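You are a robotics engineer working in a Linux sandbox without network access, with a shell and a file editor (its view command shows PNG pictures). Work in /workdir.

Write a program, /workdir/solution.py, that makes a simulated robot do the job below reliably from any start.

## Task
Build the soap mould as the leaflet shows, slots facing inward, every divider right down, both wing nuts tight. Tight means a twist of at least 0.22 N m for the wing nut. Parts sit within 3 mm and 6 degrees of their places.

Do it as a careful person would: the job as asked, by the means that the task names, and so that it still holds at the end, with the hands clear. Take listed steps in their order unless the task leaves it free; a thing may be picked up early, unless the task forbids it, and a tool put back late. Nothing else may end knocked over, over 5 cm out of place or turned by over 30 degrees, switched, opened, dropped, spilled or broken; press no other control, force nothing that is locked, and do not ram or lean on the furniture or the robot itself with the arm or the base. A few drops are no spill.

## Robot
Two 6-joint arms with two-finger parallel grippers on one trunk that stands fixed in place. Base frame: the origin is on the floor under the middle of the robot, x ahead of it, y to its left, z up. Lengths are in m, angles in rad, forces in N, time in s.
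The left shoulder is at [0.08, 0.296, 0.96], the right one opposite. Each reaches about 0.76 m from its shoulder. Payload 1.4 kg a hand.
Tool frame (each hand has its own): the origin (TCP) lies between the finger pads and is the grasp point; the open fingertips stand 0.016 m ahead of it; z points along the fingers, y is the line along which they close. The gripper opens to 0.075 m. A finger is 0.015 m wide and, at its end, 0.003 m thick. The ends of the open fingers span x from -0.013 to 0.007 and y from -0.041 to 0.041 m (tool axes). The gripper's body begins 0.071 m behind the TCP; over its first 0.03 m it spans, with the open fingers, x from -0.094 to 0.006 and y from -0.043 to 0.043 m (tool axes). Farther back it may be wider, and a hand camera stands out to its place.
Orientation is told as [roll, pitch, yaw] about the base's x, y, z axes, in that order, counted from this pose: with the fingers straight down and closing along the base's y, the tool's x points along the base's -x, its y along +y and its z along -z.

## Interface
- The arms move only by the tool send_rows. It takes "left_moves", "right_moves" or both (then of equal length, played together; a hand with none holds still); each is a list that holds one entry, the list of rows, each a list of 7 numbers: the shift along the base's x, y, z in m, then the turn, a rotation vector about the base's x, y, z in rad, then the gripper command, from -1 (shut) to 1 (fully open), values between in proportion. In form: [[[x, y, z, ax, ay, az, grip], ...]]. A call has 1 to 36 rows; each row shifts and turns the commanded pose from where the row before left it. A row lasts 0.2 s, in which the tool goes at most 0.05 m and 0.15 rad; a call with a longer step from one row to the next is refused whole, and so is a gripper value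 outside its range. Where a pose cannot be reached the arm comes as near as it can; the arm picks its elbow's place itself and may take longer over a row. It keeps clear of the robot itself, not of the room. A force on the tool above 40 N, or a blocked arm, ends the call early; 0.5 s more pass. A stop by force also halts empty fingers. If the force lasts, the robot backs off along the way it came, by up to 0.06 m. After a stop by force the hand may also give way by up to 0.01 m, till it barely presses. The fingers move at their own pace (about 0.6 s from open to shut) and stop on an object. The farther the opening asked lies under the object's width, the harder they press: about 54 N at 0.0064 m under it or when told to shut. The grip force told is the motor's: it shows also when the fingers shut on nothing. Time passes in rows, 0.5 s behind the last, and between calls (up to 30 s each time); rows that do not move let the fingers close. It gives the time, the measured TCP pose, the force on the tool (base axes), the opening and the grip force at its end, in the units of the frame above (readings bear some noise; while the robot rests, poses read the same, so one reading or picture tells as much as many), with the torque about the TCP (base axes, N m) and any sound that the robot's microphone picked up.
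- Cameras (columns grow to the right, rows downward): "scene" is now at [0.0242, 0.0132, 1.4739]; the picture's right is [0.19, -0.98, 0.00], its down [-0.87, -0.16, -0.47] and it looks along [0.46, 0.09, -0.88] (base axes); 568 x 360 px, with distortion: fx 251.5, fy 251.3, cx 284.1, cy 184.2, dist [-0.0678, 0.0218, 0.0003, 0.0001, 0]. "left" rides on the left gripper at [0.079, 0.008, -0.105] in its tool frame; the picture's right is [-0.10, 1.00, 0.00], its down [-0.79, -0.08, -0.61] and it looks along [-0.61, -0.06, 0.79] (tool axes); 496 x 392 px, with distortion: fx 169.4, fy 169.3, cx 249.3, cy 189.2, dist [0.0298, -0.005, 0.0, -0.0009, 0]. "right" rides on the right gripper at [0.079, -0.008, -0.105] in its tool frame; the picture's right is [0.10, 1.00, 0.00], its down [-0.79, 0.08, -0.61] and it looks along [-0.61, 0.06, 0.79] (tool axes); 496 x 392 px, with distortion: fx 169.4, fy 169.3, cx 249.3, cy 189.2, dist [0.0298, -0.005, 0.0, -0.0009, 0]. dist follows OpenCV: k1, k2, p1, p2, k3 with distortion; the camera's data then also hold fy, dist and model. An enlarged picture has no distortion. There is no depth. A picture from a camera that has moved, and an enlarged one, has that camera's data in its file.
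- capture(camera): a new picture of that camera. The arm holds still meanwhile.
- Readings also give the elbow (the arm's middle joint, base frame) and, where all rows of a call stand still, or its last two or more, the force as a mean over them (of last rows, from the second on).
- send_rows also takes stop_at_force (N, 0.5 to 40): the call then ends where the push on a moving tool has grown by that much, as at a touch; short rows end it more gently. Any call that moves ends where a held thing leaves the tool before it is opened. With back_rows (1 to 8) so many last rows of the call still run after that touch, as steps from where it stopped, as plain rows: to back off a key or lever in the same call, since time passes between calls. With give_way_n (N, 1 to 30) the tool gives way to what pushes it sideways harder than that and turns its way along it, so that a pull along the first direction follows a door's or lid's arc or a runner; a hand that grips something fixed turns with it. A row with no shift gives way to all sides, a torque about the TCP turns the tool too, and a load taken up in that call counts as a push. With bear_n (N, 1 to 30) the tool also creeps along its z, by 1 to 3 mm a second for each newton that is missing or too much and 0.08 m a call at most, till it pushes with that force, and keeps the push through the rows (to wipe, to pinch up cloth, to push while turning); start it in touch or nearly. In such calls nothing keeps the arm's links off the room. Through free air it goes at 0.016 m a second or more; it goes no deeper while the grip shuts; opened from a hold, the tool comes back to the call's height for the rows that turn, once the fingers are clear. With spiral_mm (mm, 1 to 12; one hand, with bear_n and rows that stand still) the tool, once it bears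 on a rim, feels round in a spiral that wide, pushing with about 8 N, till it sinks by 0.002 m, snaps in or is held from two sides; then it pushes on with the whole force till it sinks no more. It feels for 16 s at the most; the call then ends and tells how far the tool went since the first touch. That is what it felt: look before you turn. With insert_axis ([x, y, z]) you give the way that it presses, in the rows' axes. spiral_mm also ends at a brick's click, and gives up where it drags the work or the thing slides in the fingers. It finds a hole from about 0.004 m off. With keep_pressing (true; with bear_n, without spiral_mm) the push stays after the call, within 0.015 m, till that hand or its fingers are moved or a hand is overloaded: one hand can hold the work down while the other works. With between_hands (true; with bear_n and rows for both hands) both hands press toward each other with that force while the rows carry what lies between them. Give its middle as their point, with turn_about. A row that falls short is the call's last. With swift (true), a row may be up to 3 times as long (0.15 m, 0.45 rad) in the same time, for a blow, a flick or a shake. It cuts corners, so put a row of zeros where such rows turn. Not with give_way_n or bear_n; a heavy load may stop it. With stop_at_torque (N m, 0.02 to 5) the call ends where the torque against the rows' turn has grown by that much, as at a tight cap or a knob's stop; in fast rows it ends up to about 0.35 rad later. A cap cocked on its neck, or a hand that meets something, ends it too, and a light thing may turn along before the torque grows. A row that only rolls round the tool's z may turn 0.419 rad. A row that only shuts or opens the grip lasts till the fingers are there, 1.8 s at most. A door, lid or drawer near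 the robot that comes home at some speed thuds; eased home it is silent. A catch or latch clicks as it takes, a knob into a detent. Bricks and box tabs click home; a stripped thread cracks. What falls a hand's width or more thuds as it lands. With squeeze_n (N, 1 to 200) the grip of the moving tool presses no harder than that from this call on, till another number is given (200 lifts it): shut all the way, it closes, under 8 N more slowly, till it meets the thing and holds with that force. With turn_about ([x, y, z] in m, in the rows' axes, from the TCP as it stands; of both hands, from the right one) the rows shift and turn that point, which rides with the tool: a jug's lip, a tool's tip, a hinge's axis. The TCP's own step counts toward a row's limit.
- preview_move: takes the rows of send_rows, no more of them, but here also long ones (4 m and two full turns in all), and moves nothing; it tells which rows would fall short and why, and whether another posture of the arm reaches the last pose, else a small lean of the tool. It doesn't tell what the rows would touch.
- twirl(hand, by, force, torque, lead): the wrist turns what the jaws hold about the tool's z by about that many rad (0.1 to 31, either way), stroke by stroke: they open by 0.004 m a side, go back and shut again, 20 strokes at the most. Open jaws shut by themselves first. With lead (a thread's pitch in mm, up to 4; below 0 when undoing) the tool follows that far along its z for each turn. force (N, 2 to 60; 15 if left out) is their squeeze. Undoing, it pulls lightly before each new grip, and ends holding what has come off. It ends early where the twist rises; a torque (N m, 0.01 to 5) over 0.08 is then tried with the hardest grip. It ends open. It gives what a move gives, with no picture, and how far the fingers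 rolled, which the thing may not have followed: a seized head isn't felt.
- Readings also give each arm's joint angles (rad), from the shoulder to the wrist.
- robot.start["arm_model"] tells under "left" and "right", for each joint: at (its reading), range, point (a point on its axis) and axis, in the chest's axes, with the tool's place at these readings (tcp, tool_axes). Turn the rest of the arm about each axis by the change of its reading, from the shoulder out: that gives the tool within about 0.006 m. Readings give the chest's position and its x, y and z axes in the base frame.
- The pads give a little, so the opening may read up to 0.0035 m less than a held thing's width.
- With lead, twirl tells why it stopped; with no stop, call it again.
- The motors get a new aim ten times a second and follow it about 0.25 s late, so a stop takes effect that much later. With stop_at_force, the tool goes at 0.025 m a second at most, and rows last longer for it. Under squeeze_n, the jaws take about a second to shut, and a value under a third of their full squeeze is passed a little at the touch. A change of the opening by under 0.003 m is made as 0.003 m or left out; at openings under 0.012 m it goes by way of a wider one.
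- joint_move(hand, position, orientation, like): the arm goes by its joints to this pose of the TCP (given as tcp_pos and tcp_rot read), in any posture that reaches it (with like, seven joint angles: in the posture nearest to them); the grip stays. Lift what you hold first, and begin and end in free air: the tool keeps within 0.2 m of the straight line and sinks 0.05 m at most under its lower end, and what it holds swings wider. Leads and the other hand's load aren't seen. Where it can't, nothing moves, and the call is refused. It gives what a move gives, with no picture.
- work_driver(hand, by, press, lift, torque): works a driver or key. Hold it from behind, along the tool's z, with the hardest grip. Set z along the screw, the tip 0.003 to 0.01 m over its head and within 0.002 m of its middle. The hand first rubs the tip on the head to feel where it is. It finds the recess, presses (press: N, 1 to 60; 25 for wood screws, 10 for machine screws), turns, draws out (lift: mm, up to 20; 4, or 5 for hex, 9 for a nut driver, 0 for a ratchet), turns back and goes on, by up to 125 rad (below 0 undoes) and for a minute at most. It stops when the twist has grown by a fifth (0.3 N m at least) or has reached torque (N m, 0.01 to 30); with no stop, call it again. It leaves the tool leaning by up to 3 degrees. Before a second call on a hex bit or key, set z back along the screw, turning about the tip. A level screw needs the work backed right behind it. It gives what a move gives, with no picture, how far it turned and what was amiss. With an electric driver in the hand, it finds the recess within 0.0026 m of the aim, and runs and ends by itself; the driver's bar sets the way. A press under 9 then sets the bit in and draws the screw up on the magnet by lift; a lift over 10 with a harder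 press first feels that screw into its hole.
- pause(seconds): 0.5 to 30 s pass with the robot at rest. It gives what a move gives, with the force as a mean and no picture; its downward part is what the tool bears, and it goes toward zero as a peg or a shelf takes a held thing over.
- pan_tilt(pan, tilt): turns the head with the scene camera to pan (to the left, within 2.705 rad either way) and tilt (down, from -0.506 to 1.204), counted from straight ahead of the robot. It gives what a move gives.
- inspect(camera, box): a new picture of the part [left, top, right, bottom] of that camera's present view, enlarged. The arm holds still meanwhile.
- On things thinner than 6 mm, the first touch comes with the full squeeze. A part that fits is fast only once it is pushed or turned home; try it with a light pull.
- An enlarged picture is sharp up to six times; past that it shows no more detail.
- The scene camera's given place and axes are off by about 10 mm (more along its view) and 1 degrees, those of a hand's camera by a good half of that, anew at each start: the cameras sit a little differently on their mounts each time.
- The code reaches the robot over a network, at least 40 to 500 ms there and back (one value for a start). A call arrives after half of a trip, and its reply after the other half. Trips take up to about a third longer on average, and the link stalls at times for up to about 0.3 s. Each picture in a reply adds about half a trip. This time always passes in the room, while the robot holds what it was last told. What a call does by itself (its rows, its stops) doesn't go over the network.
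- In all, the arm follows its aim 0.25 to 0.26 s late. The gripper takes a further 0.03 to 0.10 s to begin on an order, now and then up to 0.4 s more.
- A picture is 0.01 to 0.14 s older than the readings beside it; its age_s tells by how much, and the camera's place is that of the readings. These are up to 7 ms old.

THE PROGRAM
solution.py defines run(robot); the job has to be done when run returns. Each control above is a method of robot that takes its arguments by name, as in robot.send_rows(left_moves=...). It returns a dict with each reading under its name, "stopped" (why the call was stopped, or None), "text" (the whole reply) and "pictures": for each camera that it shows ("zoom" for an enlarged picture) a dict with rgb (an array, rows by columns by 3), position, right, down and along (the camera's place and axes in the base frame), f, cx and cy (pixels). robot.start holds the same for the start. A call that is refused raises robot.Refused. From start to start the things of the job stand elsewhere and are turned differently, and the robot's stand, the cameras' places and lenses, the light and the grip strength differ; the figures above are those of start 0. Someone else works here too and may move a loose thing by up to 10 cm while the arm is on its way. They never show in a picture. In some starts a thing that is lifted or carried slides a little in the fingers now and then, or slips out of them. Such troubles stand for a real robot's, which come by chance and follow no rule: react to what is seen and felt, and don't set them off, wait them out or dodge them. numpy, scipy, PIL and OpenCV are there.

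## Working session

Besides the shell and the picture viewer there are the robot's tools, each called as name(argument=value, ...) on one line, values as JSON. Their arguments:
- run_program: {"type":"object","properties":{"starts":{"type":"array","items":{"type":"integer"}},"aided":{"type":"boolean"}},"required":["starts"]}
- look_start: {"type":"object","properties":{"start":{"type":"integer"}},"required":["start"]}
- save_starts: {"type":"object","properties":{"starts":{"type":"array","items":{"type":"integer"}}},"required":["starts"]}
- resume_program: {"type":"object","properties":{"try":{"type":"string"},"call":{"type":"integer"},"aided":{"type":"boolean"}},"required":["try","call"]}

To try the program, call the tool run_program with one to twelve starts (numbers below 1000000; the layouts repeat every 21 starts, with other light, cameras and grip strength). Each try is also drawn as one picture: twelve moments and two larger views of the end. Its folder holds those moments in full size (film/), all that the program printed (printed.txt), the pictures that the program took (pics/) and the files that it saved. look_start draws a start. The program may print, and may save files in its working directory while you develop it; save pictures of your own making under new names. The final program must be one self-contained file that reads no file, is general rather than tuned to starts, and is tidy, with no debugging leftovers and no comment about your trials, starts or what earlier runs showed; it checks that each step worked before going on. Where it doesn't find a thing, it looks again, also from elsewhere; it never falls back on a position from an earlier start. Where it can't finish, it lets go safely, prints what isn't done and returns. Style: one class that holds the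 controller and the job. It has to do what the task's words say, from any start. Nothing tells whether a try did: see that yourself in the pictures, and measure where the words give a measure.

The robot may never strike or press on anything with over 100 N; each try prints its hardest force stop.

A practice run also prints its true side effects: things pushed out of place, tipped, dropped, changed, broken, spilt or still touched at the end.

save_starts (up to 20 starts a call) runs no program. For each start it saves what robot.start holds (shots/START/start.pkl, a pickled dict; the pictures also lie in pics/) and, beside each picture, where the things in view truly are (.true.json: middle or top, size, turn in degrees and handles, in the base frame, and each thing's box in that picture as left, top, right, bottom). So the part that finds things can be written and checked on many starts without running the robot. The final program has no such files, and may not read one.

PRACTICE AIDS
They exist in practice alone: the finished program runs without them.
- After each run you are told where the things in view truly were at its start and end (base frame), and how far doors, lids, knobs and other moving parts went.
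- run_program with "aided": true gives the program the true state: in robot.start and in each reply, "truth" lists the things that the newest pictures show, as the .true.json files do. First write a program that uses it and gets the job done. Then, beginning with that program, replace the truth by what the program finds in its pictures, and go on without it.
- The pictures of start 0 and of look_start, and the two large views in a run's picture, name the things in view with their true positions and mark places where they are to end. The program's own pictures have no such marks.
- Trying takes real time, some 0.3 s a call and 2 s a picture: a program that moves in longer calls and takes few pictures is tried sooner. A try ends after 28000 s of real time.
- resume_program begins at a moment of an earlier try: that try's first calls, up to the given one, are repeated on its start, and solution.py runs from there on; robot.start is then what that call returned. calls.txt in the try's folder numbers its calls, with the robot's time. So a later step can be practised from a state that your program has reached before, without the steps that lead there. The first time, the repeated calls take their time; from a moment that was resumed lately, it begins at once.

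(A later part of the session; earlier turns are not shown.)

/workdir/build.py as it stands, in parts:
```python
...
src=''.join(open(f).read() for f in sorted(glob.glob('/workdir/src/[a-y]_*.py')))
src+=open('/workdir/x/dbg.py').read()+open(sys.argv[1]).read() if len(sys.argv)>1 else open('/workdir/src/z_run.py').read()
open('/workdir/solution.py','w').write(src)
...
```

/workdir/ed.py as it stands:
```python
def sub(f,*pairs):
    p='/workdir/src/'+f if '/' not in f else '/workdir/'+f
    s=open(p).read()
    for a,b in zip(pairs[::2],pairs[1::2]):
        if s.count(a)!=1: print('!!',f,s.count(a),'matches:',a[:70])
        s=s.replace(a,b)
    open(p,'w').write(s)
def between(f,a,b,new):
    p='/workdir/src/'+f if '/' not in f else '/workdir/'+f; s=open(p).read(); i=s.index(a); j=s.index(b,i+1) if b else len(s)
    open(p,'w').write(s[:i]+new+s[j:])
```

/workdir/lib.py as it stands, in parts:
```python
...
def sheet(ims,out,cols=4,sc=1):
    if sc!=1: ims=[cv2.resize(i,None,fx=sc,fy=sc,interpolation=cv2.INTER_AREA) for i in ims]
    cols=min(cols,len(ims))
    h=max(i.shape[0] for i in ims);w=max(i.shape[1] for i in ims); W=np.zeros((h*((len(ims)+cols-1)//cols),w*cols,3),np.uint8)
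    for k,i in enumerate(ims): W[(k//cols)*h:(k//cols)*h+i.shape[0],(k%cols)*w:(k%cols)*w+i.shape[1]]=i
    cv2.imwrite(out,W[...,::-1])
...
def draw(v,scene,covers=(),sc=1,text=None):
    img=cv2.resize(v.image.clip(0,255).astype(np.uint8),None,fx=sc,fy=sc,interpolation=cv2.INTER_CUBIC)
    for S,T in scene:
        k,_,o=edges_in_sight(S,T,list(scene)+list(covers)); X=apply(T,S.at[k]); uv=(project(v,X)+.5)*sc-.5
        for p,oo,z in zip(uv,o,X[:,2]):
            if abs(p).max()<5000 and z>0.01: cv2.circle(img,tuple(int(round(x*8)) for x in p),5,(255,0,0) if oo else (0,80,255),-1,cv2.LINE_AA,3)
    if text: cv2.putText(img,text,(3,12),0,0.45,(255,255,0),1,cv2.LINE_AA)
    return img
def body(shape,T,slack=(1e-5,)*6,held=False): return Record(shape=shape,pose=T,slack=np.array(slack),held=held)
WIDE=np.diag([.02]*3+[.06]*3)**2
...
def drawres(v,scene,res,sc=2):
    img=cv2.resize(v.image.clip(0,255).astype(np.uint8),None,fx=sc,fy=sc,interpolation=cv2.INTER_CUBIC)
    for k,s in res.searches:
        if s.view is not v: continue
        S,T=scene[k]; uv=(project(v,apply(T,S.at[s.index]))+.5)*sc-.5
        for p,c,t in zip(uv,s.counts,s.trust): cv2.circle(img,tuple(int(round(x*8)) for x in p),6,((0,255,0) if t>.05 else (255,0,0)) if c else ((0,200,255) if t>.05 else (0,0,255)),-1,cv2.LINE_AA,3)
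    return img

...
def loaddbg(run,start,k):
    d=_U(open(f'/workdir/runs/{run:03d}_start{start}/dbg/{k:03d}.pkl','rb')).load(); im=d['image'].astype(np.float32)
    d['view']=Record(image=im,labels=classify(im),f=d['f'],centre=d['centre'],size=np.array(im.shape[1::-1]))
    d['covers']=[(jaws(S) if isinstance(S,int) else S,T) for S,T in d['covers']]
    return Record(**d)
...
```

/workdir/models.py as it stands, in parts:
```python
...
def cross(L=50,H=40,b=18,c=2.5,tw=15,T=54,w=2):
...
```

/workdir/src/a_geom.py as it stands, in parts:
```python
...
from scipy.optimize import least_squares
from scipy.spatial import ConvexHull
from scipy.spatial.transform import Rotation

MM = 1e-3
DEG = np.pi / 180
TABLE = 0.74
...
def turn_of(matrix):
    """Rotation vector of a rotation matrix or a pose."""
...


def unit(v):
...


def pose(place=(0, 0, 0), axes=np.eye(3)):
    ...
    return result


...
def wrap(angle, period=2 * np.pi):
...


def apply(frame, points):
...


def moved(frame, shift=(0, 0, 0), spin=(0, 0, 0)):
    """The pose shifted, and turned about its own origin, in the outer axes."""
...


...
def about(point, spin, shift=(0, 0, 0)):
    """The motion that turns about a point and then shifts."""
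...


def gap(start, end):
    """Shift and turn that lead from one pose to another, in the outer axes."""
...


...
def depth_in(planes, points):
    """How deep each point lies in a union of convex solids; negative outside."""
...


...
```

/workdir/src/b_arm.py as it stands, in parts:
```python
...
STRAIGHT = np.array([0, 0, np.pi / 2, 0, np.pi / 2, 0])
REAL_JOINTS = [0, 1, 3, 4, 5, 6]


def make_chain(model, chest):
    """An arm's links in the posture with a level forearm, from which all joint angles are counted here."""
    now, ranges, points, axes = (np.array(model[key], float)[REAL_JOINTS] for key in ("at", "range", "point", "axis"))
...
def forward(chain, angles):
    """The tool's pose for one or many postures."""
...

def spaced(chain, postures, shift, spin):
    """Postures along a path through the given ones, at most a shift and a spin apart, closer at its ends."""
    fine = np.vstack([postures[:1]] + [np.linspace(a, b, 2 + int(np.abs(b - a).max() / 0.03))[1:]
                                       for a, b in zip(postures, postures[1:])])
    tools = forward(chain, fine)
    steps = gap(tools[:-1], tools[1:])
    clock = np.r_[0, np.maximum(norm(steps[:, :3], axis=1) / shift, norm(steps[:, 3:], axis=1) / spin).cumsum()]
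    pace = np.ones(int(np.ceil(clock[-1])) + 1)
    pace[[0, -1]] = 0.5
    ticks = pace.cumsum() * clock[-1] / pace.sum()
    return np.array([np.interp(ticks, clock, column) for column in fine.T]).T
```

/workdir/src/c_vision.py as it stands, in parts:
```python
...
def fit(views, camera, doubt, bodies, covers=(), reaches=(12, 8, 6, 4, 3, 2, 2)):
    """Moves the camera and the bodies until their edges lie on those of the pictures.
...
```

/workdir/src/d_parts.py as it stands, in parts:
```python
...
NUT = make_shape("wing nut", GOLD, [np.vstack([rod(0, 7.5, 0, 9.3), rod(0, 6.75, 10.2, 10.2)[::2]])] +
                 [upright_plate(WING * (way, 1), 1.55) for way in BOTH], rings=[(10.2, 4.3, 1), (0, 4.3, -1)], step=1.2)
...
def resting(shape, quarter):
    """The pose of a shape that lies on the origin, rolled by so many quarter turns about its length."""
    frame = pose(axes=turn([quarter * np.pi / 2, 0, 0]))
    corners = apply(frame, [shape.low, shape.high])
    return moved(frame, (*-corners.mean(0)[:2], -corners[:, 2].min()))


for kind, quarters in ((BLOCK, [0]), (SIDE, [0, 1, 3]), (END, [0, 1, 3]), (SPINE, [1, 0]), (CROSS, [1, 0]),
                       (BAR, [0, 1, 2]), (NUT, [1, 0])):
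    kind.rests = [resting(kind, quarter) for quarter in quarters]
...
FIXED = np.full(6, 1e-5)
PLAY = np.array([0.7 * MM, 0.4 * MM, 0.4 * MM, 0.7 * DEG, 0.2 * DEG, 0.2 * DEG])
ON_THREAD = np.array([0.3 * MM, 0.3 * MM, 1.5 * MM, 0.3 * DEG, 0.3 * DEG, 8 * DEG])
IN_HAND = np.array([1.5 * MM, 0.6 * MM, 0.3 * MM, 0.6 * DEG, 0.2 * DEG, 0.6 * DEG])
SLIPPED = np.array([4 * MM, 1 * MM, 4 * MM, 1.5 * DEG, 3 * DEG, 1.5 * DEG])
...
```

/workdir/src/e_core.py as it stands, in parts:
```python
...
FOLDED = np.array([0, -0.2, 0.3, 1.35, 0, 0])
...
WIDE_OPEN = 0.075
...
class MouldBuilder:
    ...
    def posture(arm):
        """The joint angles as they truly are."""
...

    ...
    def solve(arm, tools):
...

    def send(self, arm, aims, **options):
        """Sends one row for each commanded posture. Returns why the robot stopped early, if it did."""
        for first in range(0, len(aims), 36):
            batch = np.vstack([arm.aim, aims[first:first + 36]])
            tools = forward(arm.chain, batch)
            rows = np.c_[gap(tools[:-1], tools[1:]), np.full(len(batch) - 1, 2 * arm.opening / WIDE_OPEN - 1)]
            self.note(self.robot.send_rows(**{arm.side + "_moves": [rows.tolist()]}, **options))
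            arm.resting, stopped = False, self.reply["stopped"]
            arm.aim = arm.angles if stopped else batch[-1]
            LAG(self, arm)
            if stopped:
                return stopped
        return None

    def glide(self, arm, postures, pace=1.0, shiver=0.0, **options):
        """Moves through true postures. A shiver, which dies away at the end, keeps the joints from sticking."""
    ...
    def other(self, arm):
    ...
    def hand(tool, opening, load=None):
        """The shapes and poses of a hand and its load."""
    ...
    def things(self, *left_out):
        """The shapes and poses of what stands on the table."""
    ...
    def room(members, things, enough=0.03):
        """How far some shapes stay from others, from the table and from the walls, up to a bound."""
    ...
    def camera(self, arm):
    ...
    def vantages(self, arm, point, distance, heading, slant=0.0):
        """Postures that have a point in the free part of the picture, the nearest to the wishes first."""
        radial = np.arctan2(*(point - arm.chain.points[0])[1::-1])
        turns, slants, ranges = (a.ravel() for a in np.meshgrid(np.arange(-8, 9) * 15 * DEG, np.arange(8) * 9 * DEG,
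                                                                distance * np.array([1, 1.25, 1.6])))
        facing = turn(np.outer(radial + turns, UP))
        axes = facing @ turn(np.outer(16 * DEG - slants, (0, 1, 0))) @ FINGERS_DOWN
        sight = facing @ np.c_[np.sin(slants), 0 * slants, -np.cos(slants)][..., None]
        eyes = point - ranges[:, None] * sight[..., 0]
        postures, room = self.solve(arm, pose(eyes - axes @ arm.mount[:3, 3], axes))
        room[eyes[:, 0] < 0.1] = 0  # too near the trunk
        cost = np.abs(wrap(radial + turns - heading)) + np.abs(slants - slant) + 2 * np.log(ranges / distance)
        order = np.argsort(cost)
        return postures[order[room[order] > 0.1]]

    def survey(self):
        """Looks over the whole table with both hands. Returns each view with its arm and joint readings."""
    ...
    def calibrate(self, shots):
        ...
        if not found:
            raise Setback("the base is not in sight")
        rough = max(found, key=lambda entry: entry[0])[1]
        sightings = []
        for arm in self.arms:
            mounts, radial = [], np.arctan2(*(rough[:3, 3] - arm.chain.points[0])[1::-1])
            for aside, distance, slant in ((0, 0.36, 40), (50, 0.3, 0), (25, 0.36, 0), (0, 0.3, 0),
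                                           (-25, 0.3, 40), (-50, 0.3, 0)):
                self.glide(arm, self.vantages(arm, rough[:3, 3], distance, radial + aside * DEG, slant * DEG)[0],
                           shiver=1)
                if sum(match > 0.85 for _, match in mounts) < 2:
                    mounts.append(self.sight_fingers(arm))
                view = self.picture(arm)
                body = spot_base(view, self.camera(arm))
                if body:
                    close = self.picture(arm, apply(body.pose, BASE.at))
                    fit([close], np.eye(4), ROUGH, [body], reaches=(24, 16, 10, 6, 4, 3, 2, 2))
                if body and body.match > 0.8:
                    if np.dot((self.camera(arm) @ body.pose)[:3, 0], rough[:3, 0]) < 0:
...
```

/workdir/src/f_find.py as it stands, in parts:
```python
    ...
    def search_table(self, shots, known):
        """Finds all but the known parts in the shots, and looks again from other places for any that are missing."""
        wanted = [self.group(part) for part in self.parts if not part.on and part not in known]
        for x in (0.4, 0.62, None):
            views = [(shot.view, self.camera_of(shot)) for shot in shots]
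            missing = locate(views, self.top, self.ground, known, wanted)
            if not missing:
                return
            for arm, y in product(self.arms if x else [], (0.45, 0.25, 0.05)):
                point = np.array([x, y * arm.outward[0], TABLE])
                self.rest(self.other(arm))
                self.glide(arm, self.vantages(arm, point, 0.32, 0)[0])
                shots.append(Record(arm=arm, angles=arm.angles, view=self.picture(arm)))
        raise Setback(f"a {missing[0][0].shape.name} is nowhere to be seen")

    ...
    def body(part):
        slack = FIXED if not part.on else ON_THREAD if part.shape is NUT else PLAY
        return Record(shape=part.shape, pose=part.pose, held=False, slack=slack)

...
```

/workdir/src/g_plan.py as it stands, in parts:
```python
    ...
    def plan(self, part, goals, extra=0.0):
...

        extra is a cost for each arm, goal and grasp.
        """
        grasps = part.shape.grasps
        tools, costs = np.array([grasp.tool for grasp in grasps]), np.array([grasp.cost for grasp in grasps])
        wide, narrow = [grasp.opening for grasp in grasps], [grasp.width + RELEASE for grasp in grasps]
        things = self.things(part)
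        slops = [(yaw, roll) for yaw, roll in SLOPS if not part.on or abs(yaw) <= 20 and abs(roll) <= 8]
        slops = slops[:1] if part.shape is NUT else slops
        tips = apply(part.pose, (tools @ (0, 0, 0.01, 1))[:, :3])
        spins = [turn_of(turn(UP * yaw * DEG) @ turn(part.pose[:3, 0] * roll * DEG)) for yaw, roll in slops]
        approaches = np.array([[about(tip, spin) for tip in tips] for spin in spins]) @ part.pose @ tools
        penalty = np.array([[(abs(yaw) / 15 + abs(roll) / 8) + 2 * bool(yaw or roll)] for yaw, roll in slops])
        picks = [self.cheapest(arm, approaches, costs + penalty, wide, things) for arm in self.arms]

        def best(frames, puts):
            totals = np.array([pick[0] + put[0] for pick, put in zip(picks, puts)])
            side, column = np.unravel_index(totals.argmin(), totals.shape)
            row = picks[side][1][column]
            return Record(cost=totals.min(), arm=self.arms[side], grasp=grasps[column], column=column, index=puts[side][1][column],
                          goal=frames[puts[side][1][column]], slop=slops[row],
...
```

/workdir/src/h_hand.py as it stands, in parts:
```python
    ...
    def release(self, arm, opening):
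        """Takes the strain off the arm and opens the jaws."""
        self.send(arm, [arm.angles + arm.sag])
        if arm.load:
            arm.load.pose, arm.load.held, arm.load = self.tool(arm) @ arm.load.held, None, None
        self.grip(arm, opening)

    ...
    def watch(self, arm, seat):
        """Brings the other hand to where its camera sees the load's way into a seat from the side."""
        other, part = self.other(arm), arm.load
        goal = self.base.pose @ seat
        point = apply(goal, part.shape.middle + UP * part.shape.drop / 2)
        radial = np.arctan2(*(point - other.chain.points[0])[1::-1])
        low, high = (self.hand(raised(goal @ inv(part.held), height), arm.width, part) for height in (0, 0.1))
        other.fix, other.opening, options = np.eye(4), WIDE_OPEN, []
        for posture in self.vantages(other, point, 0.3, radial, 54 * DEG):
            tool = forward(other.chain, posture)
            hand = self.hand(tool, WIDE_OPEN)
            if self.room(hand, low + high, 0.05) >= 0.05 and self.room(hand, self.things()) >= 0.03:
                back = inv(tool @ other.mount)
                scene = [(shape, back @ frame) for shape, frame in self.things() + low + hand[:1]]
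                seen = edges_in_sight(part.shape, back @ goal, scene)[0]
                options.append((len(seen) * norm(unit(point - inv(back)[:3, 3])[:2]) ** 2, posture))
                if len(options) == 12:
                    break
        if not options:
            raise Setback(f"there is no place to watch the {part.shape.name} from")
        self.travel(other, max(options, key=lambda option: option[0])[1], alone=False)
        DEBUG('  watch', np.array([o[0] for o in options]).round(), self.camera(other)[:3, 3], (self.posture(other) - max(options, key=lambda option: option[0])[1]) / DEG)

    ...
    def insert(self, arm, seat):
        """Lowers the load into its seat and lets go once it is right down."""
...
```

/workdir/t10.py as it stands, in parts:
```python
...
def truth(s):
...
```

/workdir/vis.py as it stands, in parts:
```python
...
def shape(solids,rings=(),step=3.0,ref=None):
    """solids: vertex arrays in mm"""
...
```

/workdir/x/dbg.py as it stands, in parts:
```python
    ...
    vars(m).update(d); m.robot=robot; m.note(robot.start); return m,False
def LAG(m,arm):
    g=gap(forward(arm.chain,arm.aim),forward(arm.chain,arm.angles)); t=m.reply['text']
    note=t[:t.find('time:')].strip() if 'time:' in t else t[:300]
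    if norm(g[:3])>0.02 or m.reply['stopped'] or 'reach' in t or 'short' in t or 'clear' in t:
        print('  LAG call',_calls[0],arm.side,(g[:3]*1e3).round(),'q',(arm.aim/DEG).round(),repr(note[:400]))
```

View /workdir/v/m.png

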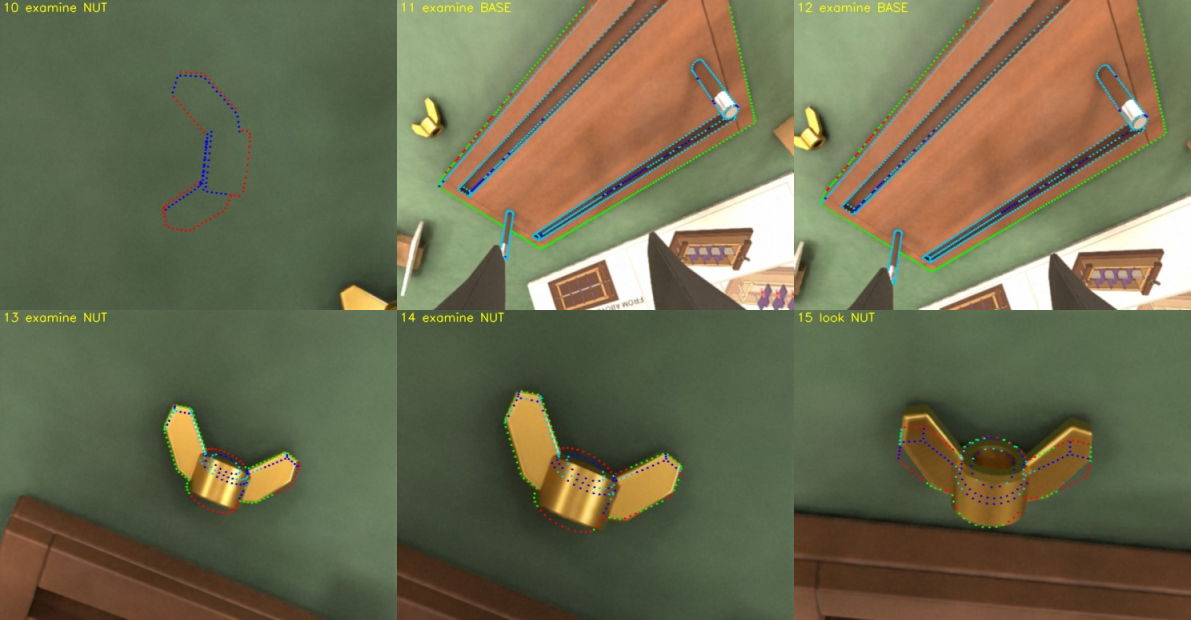

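```bash
cd /workdir && cat lib.py | head -80; head -12 runs/030_start3/printed.txt | cut -c1-220
```

```text
import pickle,inspect,glob
for _f in sorted(glob.glob('/workdir/src/[a-d]_*.py')): exec(compile(open(_f).read(),_f,'exec'))
np.set_printoptions(precision=2,suppress=True,linewidth=200)
def white(rgb):
    m=np.median(rgb[300:390,200:300].reshape(-1,3).astype(float),0); return (m[1]/m).astype(np.float32)
def gains_of(st,side): return white(pickle.load(open(f'/workdir/shots/{st}/start.pkl','rb'))['pictures'][side]['rgb'])
def sheet(ims,out,cols=4,sc=1):
    if sc!=1: ims=[cv2.resize(i,None,fx=sc,fy=sc,interpolation=cv2.INTER_AREA) for i in ims]
    cols=min(cols,len(ims))
    h=max(i.shape[0] for i in ims);w=max(i.shape[1] for i in ims); W=np.zeros((h*((len(ims)+cols-1)//cols),w*cols,3),np.uint8)
    for k,i in enumerate(ims): W[(k//cols)*h:(k//cols)*h+i.shape[0],(k%cols)*w:(k%cols)*w+i.shape[1]]=i
    cv2.imwrite(out,W[...,::-1])
COL=np.array([np.mean([c for b,c in enumerate([[0,130,0],[40,40,40],[255,255,255],[240,210,130],[150,60,20],[255,140,0],[150,0,255]]) if k>>b&1] or [[0,160,255]],0) for k in range(128)]).astype(np.uint8)
def draw(v,scene,covers=(),sc=1,text=None):
    img=cv2.resize(v.image.clip(0,255).astype(np.uint8),None,fx=sc,fy=sc,interpolation=cv2.INTER_CUBIC)
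    for S,T in scene:
        k,_,o=edges_in_sight(S,T,list(scene)+list(covers)); X=apply(T,S.at[k]); uv=(project(v,X)+.5)*sc-.5
        for p,oo,z in zip(uv,o,X[:,2]):
            if abs(p).max()<5000 and z>0.01: cv2.circle(img,tuple(int(round(x*8)) for x in p),5,(255,0,0) if oo else (0,80,255),-1,cv2.LINE_AA,3)
    if text: cv2.putText(img,text,(3,12),0,0.45,(255,255,0),1,cv2.LINE_AA)
    return img
def body(shape,T,slack=(1e-5,)*6,held=False): return Record(shape=shape,pose=T,slack=np.array(slack),held=held)
WIDE=np.diag([.02]*3+[.06]*3)**2
def coarse(v,S,T,rng=0.13):
    m=np.where(v.labels&S.colour>0,1,np.where(v.labels&GREY>0,0,-1)).astype(np.float32)
    R=int(v.f*rng); best=None
    for a in np.radians([-6,-3,0,3,6]):
        T1=moved(T,spin=unit(T[:3,3])*a)
        s=silhouette(v,S,T1).astype(np.float32); s=s-0.5*(cv2.dilate(s,np.ones((15,15)))-s)
        c=cv2.matchTemplate(cv2.copyMakeBorder(m,R,R,R,R,cv2.BORDER_CONSTANT,value=0),s,cv2.TM_CCORR)
        _,mx,_,loc=cv2.minMaxLoc(c)
        if best is None or mx>best[0]: best=(mx,T1,np.array(loc)-R)
    _,T1,d=best; c=np.clip(project(v,T1[:3,3]),0,v.size)
    a=unit(np.r_[(c-v.centre)/v.f,1]);b=unit(np.r_[(c+d-v.centre)/v.f,1])
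    return pose(axes=turn(np.cross(a,b)))@T1
def bundle(model,names,sets,par={},iters=4,reaches=(3,2,2),step=2.0,slack=(.02,)*3+(.06,)*3):
    """sets: list of [views,T(cam frame),covers(list or fn)]; model returns dict for make_shape"""
    par={**{k:p.default for k,p in inspect.signature(model).parameters.items()},**par}
    for it in range(iters):
        S=make_shape('x',**model(**par),step=step)
        def pts(m):
            so=m['solids']; P=[so[int(s)][int(a)]*(1-t)+so[int(s)][int(b)]*t for s,a,b,t in S.source]; a=np.arange(16)*np.pi/8
            for z,r,_ in m.get('rings',()): P+=list(np.c_[r*np.cos(a),r*np.sin(a),z+0*a])
            return np.array(P)/1e3
        dP=[(pts(model(**{**par,n:par[n]+0.1}))-S.at)/0.1 for n in names]
        A=np.eye(len(names))*0.5;B=np.zeros(len(names));rs=[]
        for st in sets:
            b=body(S,st[1],slack,True); res=fit(st[0],np.eye(4),WIDE,[b],st[2],reaches); st[1]=b.pose
            if not res.searches: continue
            J=np.vstack([np.c_[s.slopes[:,6:],np.array([(d[s.index]*s.slopes[:,6:9]).sum(1) for d in dP]).T] for _,s in res.searches])
            R=np.concatenate([s.miss for _,s in res.searches]);W=np.concatenate([s.trust for _,s in res.searches])
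            H=(J.T*W)@J;g=(J.T*W)@R; H[:6,:6]+=np.diag(1/np.square(slack))
            G=np.linalg.solve(H[:6,:6],H[:6,6:]); A+=H[6:,6:]-H[6:,:6]@G; B+=g[6:]-G.T@g[:6]; rs.append((np.sqrt((W*R*R).sum()/max(W.sum(),1e-6)),b.match))
        x=np.linalg.solve(A,B)
        for n,d in zip(names,x): par[n]=round(float(par[n]+d),2)
    print({n:par[n] for n in names},np.sqrt(np.diag(inv(A))).round(2)); rs=np.array(rs); print('rms',np.median(rs[:,0]).round(2),'match',np.sort(rs[:,1])[:12])
    return par,make_shape('x',**model(**par))
import json
def loadpic(f):
    d=json.load(open(f[:-4]+'.json')); d['rgb']=cv2.imread(f)[...,::-1].copy(); return d
def lab(v): return Record(**{**vars(v),'image':COL[v.labels]})

def drawres(v,scene,res,sc=2):
    img=cv2.resize(v.image.clip(0,255).astype(np.uint8),None,fx=sc,fy=sc,interpolation=cv2.INTER_CUBIC)
    for k,s in res.searches:
        if s.view is not v: continue
        S,T=scene[k]; uv=(project(v,apply(T,S.at[s.index]))+.5)*sc-.5
        for p,c,t in zip(uv,s.counts,s.trust): cv2.circle(img,tuple(int(round(x*8)) for x in p),6,((0,255,0) if t>.05 else (255,0,0)) if c else ((0,200,255) if t>.05 else (0,0,255)),-1,cv2.LINE_AA,3)
    return img

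def loadshots(n):
    d=pickle.load(open(f'/workdir/data/s{n}.pkl','rb')); out=[]
    for s in d['shots']:
        im=s['image'].astype(np.float32); out.append(Record(side=s['side'],camera=s['camera'],view=Record(image=im,labels=classify(im),f=s['f'],centre=s['centre'],size=np.array(im.shape[1::-1]))))
    return d['base'],out

SHAPES=dict(BASE=BASE,SIDE=SIDE,END=END,SPINE=SPINE,CROSS=CROSS,BAR=BAR,NUT=NUT,BLOCK=BLOCK,LEAFLET=LEAFLET)
class _U(pickle.Unpickler):
    def persistent_load(self,k): return SHAPES[k]
def loaddbg(run,start,k):
cal 12 [556.67  86.43] 102.80896763252362 [0.65 0.41 0.74 0.25 0.36 0.38] [[ 2.05  0.79 -1.16  3.6   0.97  0.25 -0.19 -0.1   0.02  0.48  0.2   0.02]
 [ 1.4   0.34 -0.86 -1.32  1.05  1.63  0.05 -0.15 -0.05 -0.13 -0.16  0.06]]
located divider block [0.43] [ 544.17 -246.5   740.  ] -60
located long side [0.6  0.17 0.3 ] [334. 534. 740.] -88
located long side [0.63 0.3  0.28] [388. 340. 740.] 99
located clamp bar [0.91 0.65 0.84] [364. 110. 740.] 74
located clamp bar [0.57 0.45 0.48] [540. 448. 740.] 77
located short end [0.59 0.32 0.3 ] [500. 326. 740.] -155
located short end [0.56 0.43 0.41] [612. 304. 740.] 124
located wing nut [0.61 0.39] [427.32 -71.5  747.57] -75
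located wing nut [0.5  0.32] [ 350.   -307.4   747.57] -124
== saved stock call 69 t 85.8
```

```bash
cd /workdir && tail -8 lib.py; cat > t21.py <<'EOF'
from lib import *
ims=[]
for k in (13,14,15):
    d=loaddbg(30,3,k); v=d.view
    ims.append(draw(v,[c for c in d.covers if c[0].name!='jaws']+d.scene,sc=1))
    T=d.camera@d.scene[0][1]; print(k,T[:3,3],turn_of(T)/DEG,d.camera[:3,3],d.camera[:3,2])
    for sl in (0.05,0.2):
        b=body(NUT,d.scene[0][1],(.01,.01,.01,sl,sl,sl),True)
        for rep in range(3): r=fit([v],np.eye(4),WIDE,[b],[],(20,12,8,6,4,3,2,2))
        U=d.camera@b.pose; print('  free',b.match,b.support,U[:3,3],U[2,:3],T[2,:3])
    ims.append(drawres(v,[(NUT,b.pose)],r,1))
sheet(ims[::2]+ims[1::2],'v/m.png',3,0.8)
EOF
OMP_NUM_THREADS=1 python3 t21.py
```

```text
    d=_U(open(f'/workdir/runs/{run:03d}_start{start}/dbg/{k:03d}.pkl','rb')).load(); im=d['image'].astype(np.float32)
    d['view']=Record(image=im,labels=classify(im),f=d['f'],centre=d['centre'],size=np.array(im.shape[1::-1]))
    d['covers']=[(jaws(S) if isinstance(S,int) else S,T) for S,T in d['covers']]
    return Record(**d)
def rectify(v,T,xr,zr,y,res=0.2):
    """image of the plane y=const of a part at T (cam frame), mm"""
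    X,Z=np.meshgrid(np.arange(*xr,res),np.arange(zr[1],zr[0],-res)); P=np.stack([X,0*X+y,Z],-1)*1e-3
    uv=project(v,apply(T,P)).astype(np.float32); return cv2.remap(v.image,uv[...,0],uv[...,1],cv2.INTER_CUBIC).clip(0,255).astype(np.uint8)
13 [ 0.48 -0.02  0.75] [ 80.93 -46.72 -46.72] [ 0.42 -0.09  0.91] [ 0.44  0.6  -0.66]
  free 0.6808510638297872 97.0 [ 0.48 -0.02  0.74] [-0.07  0.99 -0.15] [-0.  1. -0.]
  free 0.7840909090909091 117.0 [ 0.48 -0.02  0.75] [-0.13  0.93 -0.34] [-0.  1. -0.]
14 [ 0.47 -0.02  0.75] [ 75.69 -58.19 -58.19] [ 0.4  -0.07  0.91] [ 0.59  0.47 -0.66]
  free 0.6435643564356436 111.0 [ 0.47 -0.02  0.75] [ 0.    0.99 -0.12] [-0.  1. -0.]
  free 0.8555555555555555 123.0 [ 0.47 -0.02  0.75] [-0.22  0.92 -0.34] [-0.  1. -0.]
15 [ 0.47 -0.02  0.75] [ 75.63 -58.31 -58.31] [ 0.33 -0.07  0.84] [ 0.93  0.31 -0.22]
  free 0.4782608695652174 74.0 [ 0.47 -0.02  0.75] [-0.03  0.99 -0.12] [-0.  1. -0.]
  free 0.5053763440860215 83.0 [ 0.47 -0.02  0.75] [ 0.01  0.97 -0.24] [-0.  1. -0.]
```

View /workdir/v/m.png

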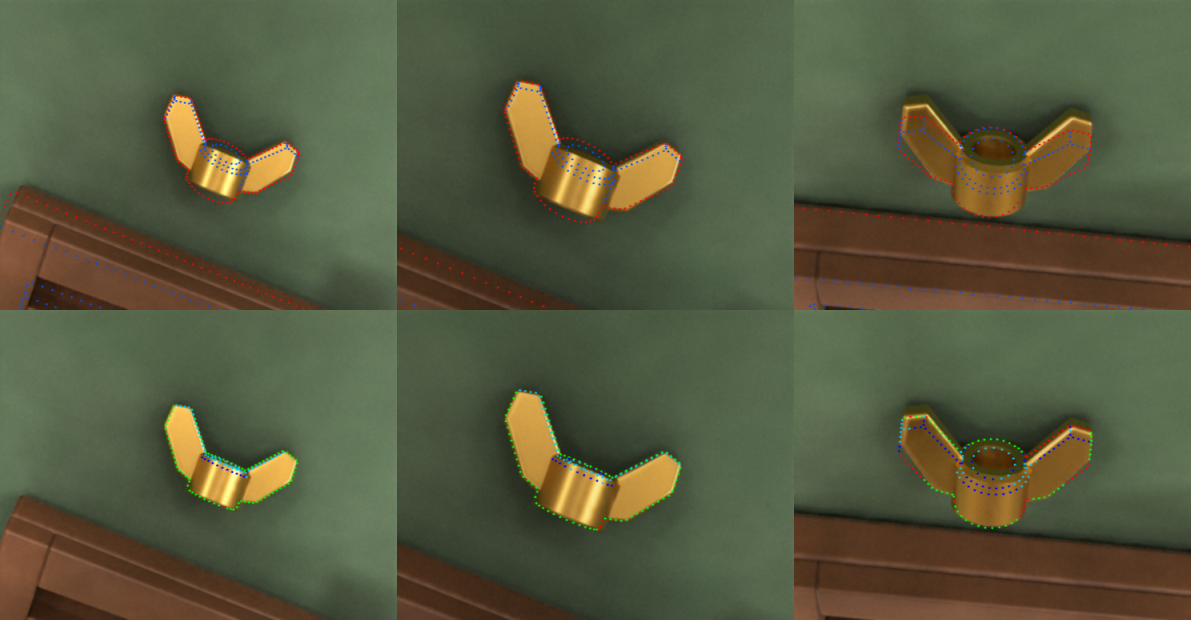

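```bash
cd /workdir && cat > /tmp/a.py <<'EOF'
import sys; sys.path.insert(0,'/workdir')
from t10 import *
for s in range(20):
    print(s,[(t.get('tilt'),t['foot_top_z'],t['centre'][2]) for t in truth(s) if t['name']=='wing nut'],end=' | ')
print()
# stable rests of the nut from its hull and centre of mass
g=np.stack(np.meshgrid(np.arange(-19,19.1,.25),np.arange(-8,8.1,.25),np.arange(0,20,.25)),-1).reshape(-1,3)*1e-3+1e-5
ins=np.concatenate([depth_in(NUT.planes,c)>0 for c in np.array_split(g,200)])
for hole in (0,4.0):
  com=g[ins&(np.hypot(g[:,0],g[:,1])>=hole*1e-3)].mean(0); print('com',com*1e3)
H=ConvexHull(NUT.corners); seen=set()
for eq,s in zip(H.equations,H.simplices):
    n=eq[:3]; h=-(n@com+eq[3]); foot=com+h*n
    same=np.abs(H.equations-eq).max(1)<1e-6
    for s in H.simplices[same]:
        P=NUT.corners[s]; w=np.linalg.lstsq(np.vstack([P.T,np.ones(3)]),np.r_[foot,1],rcond=None)[0]
        if w.min()>-0.02 and n[0]>=-1e-6 and n[1]>=-1e-6 and tuple(n.round(3)) not in seen: seen.add(tuple(n.round(3))); print('down',n.round(2),'h',round(h*1e3,2))
EOF
OMP_NUM_THREADS=1 python3 /tmp/a.py; python3 - <<'EOF'
import glob,json
for f in sorted(glob.glob('/workdir/runs/030_start3/pics/*.json'))[-3:]: print(f)
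EOF
```

```text
0 [(90, [0.74, 0.755], 0.747), (90, [0.74, 0.755], 0.747)] | 1 [(90, [0.74, 0.755], 0.747), (90, [0.74, 0.755], 0.747)] | 2 [(90, [0.74, 0.755], 0.747), (90, [0.74, 0.755], 0.747)] | 3 [(90, [0.74, 0.755], 0.747), (90, [0.74, 0.755], 0.747)] | 4 [(90, [0.74, 0.755], 0.747), (90, [0.74, 0.755], 0.747)] | 5 [(90, [0.74, 0.755], 0.747), (90, [0.74, 0.755], 0.747)] | 6 [(90, [0.74, 0.755], 0.747), (90, [0.74, 0.755], 0.747)] | 7 [(90, [0.74, 0.755], 0.747), (90, [0.74, 0.755], 0.747)] | 8 [(90, [0.74, 0.755], 0.747), (90, [0.74, 0.755], 0.747)] | 9 [(90, [0.74, 0.755], 0.747), (90, [0.74, 0.755], 0.747)] | 10 [(90, [0.74, 0.755], 0.747), (90, [0.74, 0.755], 0.747)] | 11 [(90, [0.74, 0.755], 0.747), (90, [0.74, 0.755], 0.747)] | 12 [(90, [0.74, 0.755], 0.747), (90, [0.74, 0.755], 0.747)] | 13 [(90, [0.74, 0.755], 0.747), (90, [0.74, 0.755], 0.747)] | 14 [(90, [0.74, 0.755], 0.747), (90, [0.74, 0.755], 0.747)] | 15 [(90, [0.74, 0.755], 0.747), (90, [0.74, 0.755], 0.747)] | 16 [(90, [0.74, 0.755], 0.747), (90, [0.74, 0.755], 0.747)] | 17 [(90, [0.74, 0.755], 0.747), (90, [0.74, 0.755], 0.747)] | 18 [(90, [0.74, 0.755], 0.747), (90, [0.74, 0.755], 0.747)] | 19 [(90, [0.74, 0.755], 0.747), (90, [0.74, 0.755], 0.747)] | 
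com [-0.002  0.003  6.895]
com [-0.001  0.005  7.363]
down [-0.    0.86  0.52] h 7.48
down [0.19 0.95 0.26] h 7.67
down [ 0.63  0.42 -0.65] h 10.43
down [-0. -0.  1.] h 11.94
down [0.2  0.98 0.  ] h 7.42
down [ 0.  0. -1.] h 7.36
/workdir/runs/030_start3/pics/221_zoom.json
/workdir/runs/030_start3/pics/222_zoom.json
/workdir/runs/030_start3/pics/225_zoom.json
```

```bash
cd /workdir && cat > t22.py <<'EOF'
from t20 import *
def feats(A):
    P=np.vstack([A[k] for k in ('body','fing','cam')]); sh=A['upper'][0]
    beam=np.linspace((0,0,.92),sh-(0.02,0,0.04),15)
    return [np.hypot(P[:,0],P[:,1]).min(),cdist(P,beam).min(),cdist(P,A['upper']).min(),P[:,0].min()]
ok=np.array([feats(d[2]) for d in D if d[0]=='ok']); bad=np.array([feats(d[2]) for d in D if 'body' in d[0]])
print(bad); print(np.percentile(ok,[0,.5,1,2,5,10],axis=0))
EOF
OMP_NUM_THREADS=1 python3 t22.py | tail -27
```

```text
Counter({'every row is in reach': 318, 'the arm would meet the other arm': 202, "the arm would meet the robot's body": 20})
[[ 0.082  0.095  0.253  0.074]
 [ 0.028  0.452  0.295 -0.011]
 [ 0.209  0.21   0.304  0.192]
 [ 0.042  0.304  0.277 -0.015]
 [ 0.143  0.17   0.287  0.04 ]
 [ 0.025  0.078  0.224 -0.027]
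 [ 0.012  0.306  0.295 -0.004]
 [ 0.023  0.122  0.263  0.002]
 [ 0.01   0.513  0.303 -0.015]
 [ 0.251  0.13   0.143  0.164]
 [ 0.142  0.095  0.202  0.112]
 [ 0.068  0.414  0.291  0.061]
 [ 0.157  0.116  0.14   0.128]
 [ 0.049  0.093  0.189 -0.028]
 [ 0.023  0.403  0.225  0.004]
 [ 0.133  0.103  0.18   0.097]
 [ 0.176  0.143  0.157  0.152]
 [ 0.059  0.252  0.192 -0.027]
 [ 0.034  0.277  0.296 -0.008]
 [ 0.015  0.23   0.21  -0.006]]
[[ 0.005  0.032  0.1   -0.036]
 [ 0.068  0.125  0.114  0.036]
 [ 0.09   0.149  0.117  0.066]
 [ 0.12   0.182  0.119  0.098]
 [ 0.173  0.211  0.121  0.152]
 [ 0.232  0.216  0.128  0.167]]
```

```bash
cd /workdir && cat > /tmp/p.py <<'EOF'
from ed import sub, between
sub('src/b_arm.py', '''def spaced(chain''', '''def skeleton(chain, angles):
    """Points along an arm's middle line, from the elbow to the fingers and on to the camera."""
    joints = [apply(forward(chain, angles * (np.arange(6) < k)) @ inv(chain.tool), chain.points[k]) for k in (2, 3, 4)]
    ends = np.vstack([joints, apply(forward(chain, angles), [(-0.044, 0, -0.08), (0, 0, 0), (0.08, 0, -0.105)])])
    return np.linspace(ends[:-1], ends[1:], 6).reshape(-1, 3)


def spaced(chain''', '''REAL_JOINTS = [0, 1, 3, 4, 5, 6]
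''', '''REAL_JOINTS = [0, 1, 3, 4, 5, 6]
TRUNK = np.vstack([np.linspace((0, 0, 0.7), (0, 0, 1.5), 20)] +
                  [np.linspace((0, 0, 0.92), (0.06, y, 0.92), 8) for y in (-0.3, 0.3)])
ELBOW_ROOM = 0.165
''')
sub('src/a_geom.py', "from scipy.spatial import ConvexHull\n", "from scipy.spatial import ConvexHull\nfrom scipy.spatial.distance import cdist\n")
sub('src/e_core.py', '''            arm.resting, stopped = False, self.reply["stopped"]
            arm.aim = arm.angles if stopped else batch[-1]
''', '''            arm.resting = False
            stopped = self.reply["stopped"] or ("out of reach" if "out of reach" in self.reply["text"] else None)
            arm.aim = arm.angles if stopped else batch[-1]
''', '''        room[eyes[:, 0] < 0.1] = 0  # too near the trunk
        cost = np.abs(wrap(radial + turns - heading)) + np.abs(slants - slant) + 2 * np.log(ranges / distance)
        order = np.argsort(cost)
        return postures[order[room[order] > 0.1]]
''', '''        cost = np.abs(wrap(radial + turns - heading)) + np.abs(slants - slant) + 2 * np.log(ranges / distance)
        for k in np.argsort(cost):
            if room[k] > 0.1 and cdist(skeleton(arm.chain, postures[k]), TRUNK).min() > ELBOW_ROOM:
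                yield postures[k]
''', '''                self.glide(arm, self.vantages(arm, rough[:3, 3], distance, radial + aside * DEG, slant * DEG)[0],
                           shiver=1)
''', '''                self.glide(arm, next(self.vantages(arm, rough[:3, 3], distance, radial + aside * DEG, slant * DEG)),
                           shiver=1)
''')
sub('src/f_find.py', "self.glide(arm, self.vantages(arm, point, 0.32, 0)[0])", "self.glide(arm, next(self.vantages(arm, point, 0.32, 0), FOLDED))",
'''        slack = FIXED if not part.on else ON_THREAD if part.shape is NUT else PLAY
        return''', '''        slack = PLAY if part.on else FIXED
        if part.shape is NUT:
            slack = ON_THREAD if part.on else FIXED if part.pose[2, 2] > 0.7 else ROCKING
        return''')
sub('src/d_parts.py', '''IN_HAND = ''', '''ROCKING = np.array([0.01 * MM, 0.5 * MM, 0.01 * MM, 4 * DEG, 0.01 * DEG, 2 * DEG])
IN_HAND = ''', "(NUT, [1, 0])):", "(NUT, [1, 0, 1.3])):",
'''    corners = apply(frame, [shape.low, shape.high])
    return moved(frame, (*-corners.mean(0)[:2], -corners[:, 2].min()))
''', '''    return moved(frame, (*-apply(frame, shape.middle)[:2], -apply(frame, shape.corners)[:, 2].min()))
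''')
sub('src/g_plan.py', '''        slops = slops[:1] if part.shape is NUT else slops
''', '', '''        approaches = np.array([[about(tip, spin) for tip in tips] for spin in spins]) @ part.pose @ tools
''', '''        if part.shape is NUT:  # the jaws stay level on a nut that has rolled
            slops, spins = slops[:1], [np.cross(part.pose[:3, 0], unit(part.pose[:3, 0] * (1, 1, 0)))]
        approaches = np.array([[about(tip, spin) for tip in tips] for spin in spins]) @ part.pose @ tools
        lowest = (approaches[..., 2, :] @ np.array([(-0.0047, 0, 0.016, 1), (0.007, 0, 0.016, 1)]).T).min(-1)
        approaches[..., 2, 3] += (TABLE - lowest).clip(0, 4 * MM)
''')
sub('src/h_hand.py', '''        self.send(arm, [arm.angles + arm.sag])
''', '''        self.glide(arm, self.posture(arm))
''', '''        other.fix, other.opening, options = np.eye(4), WIDE_OPEN, []
''', '''        bones = np.vstack([skeleton(arm.chain, self.solve(arm, hand[0][1])[0]) for hand in (low, high)])
        other.fix, other.opening, options = np.eye(4), WIDE_OPEN, []
''', '''            if self.room(hand, low + high, 0.05) >= 0.05 and self.room(hand, self.things()) >= 0.03:
''', '''            if (cdist(skeleton(other.chain, posture), bones).min() > ELBOW_ROOM
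                    and self.room(hand, low + high, 0.05) >= 0.05 and self.room(hand, self.things()) >= 0.03):
''')
between('x/dbg.py', 'def LAG(m,arm):', '\x00', '') if False else None
s=open('x/dbg.py').read(); s=s[:s.index('def LAG(m,arm):')]+'''def LAG(m,arm):
    g=gap(forward(arm.chain,arm.aim),forward(arm.chain,arm.angles)); t=[l for l in m.reply['text'].split('\\n') if 'out of reach' in l]
    if norm(g[:3])>0.03 or t or (m.reply['stopped'] and 'torque' not in m.reply['stopped']):
        print('  LAG call',_calls[0],arm.side,(g[:3]*1e3).round(),'q',(arm.aim/DEG).round(),m.reply['stopped'],t and t[0][t[0].find('('):][:120])
'''
open('x/dbg.py','w').write(s)
EOF
PYTHONPATH=. python3 /tmp/p.py && python3 build.py x/e9.py
```

```text
(no output)
```

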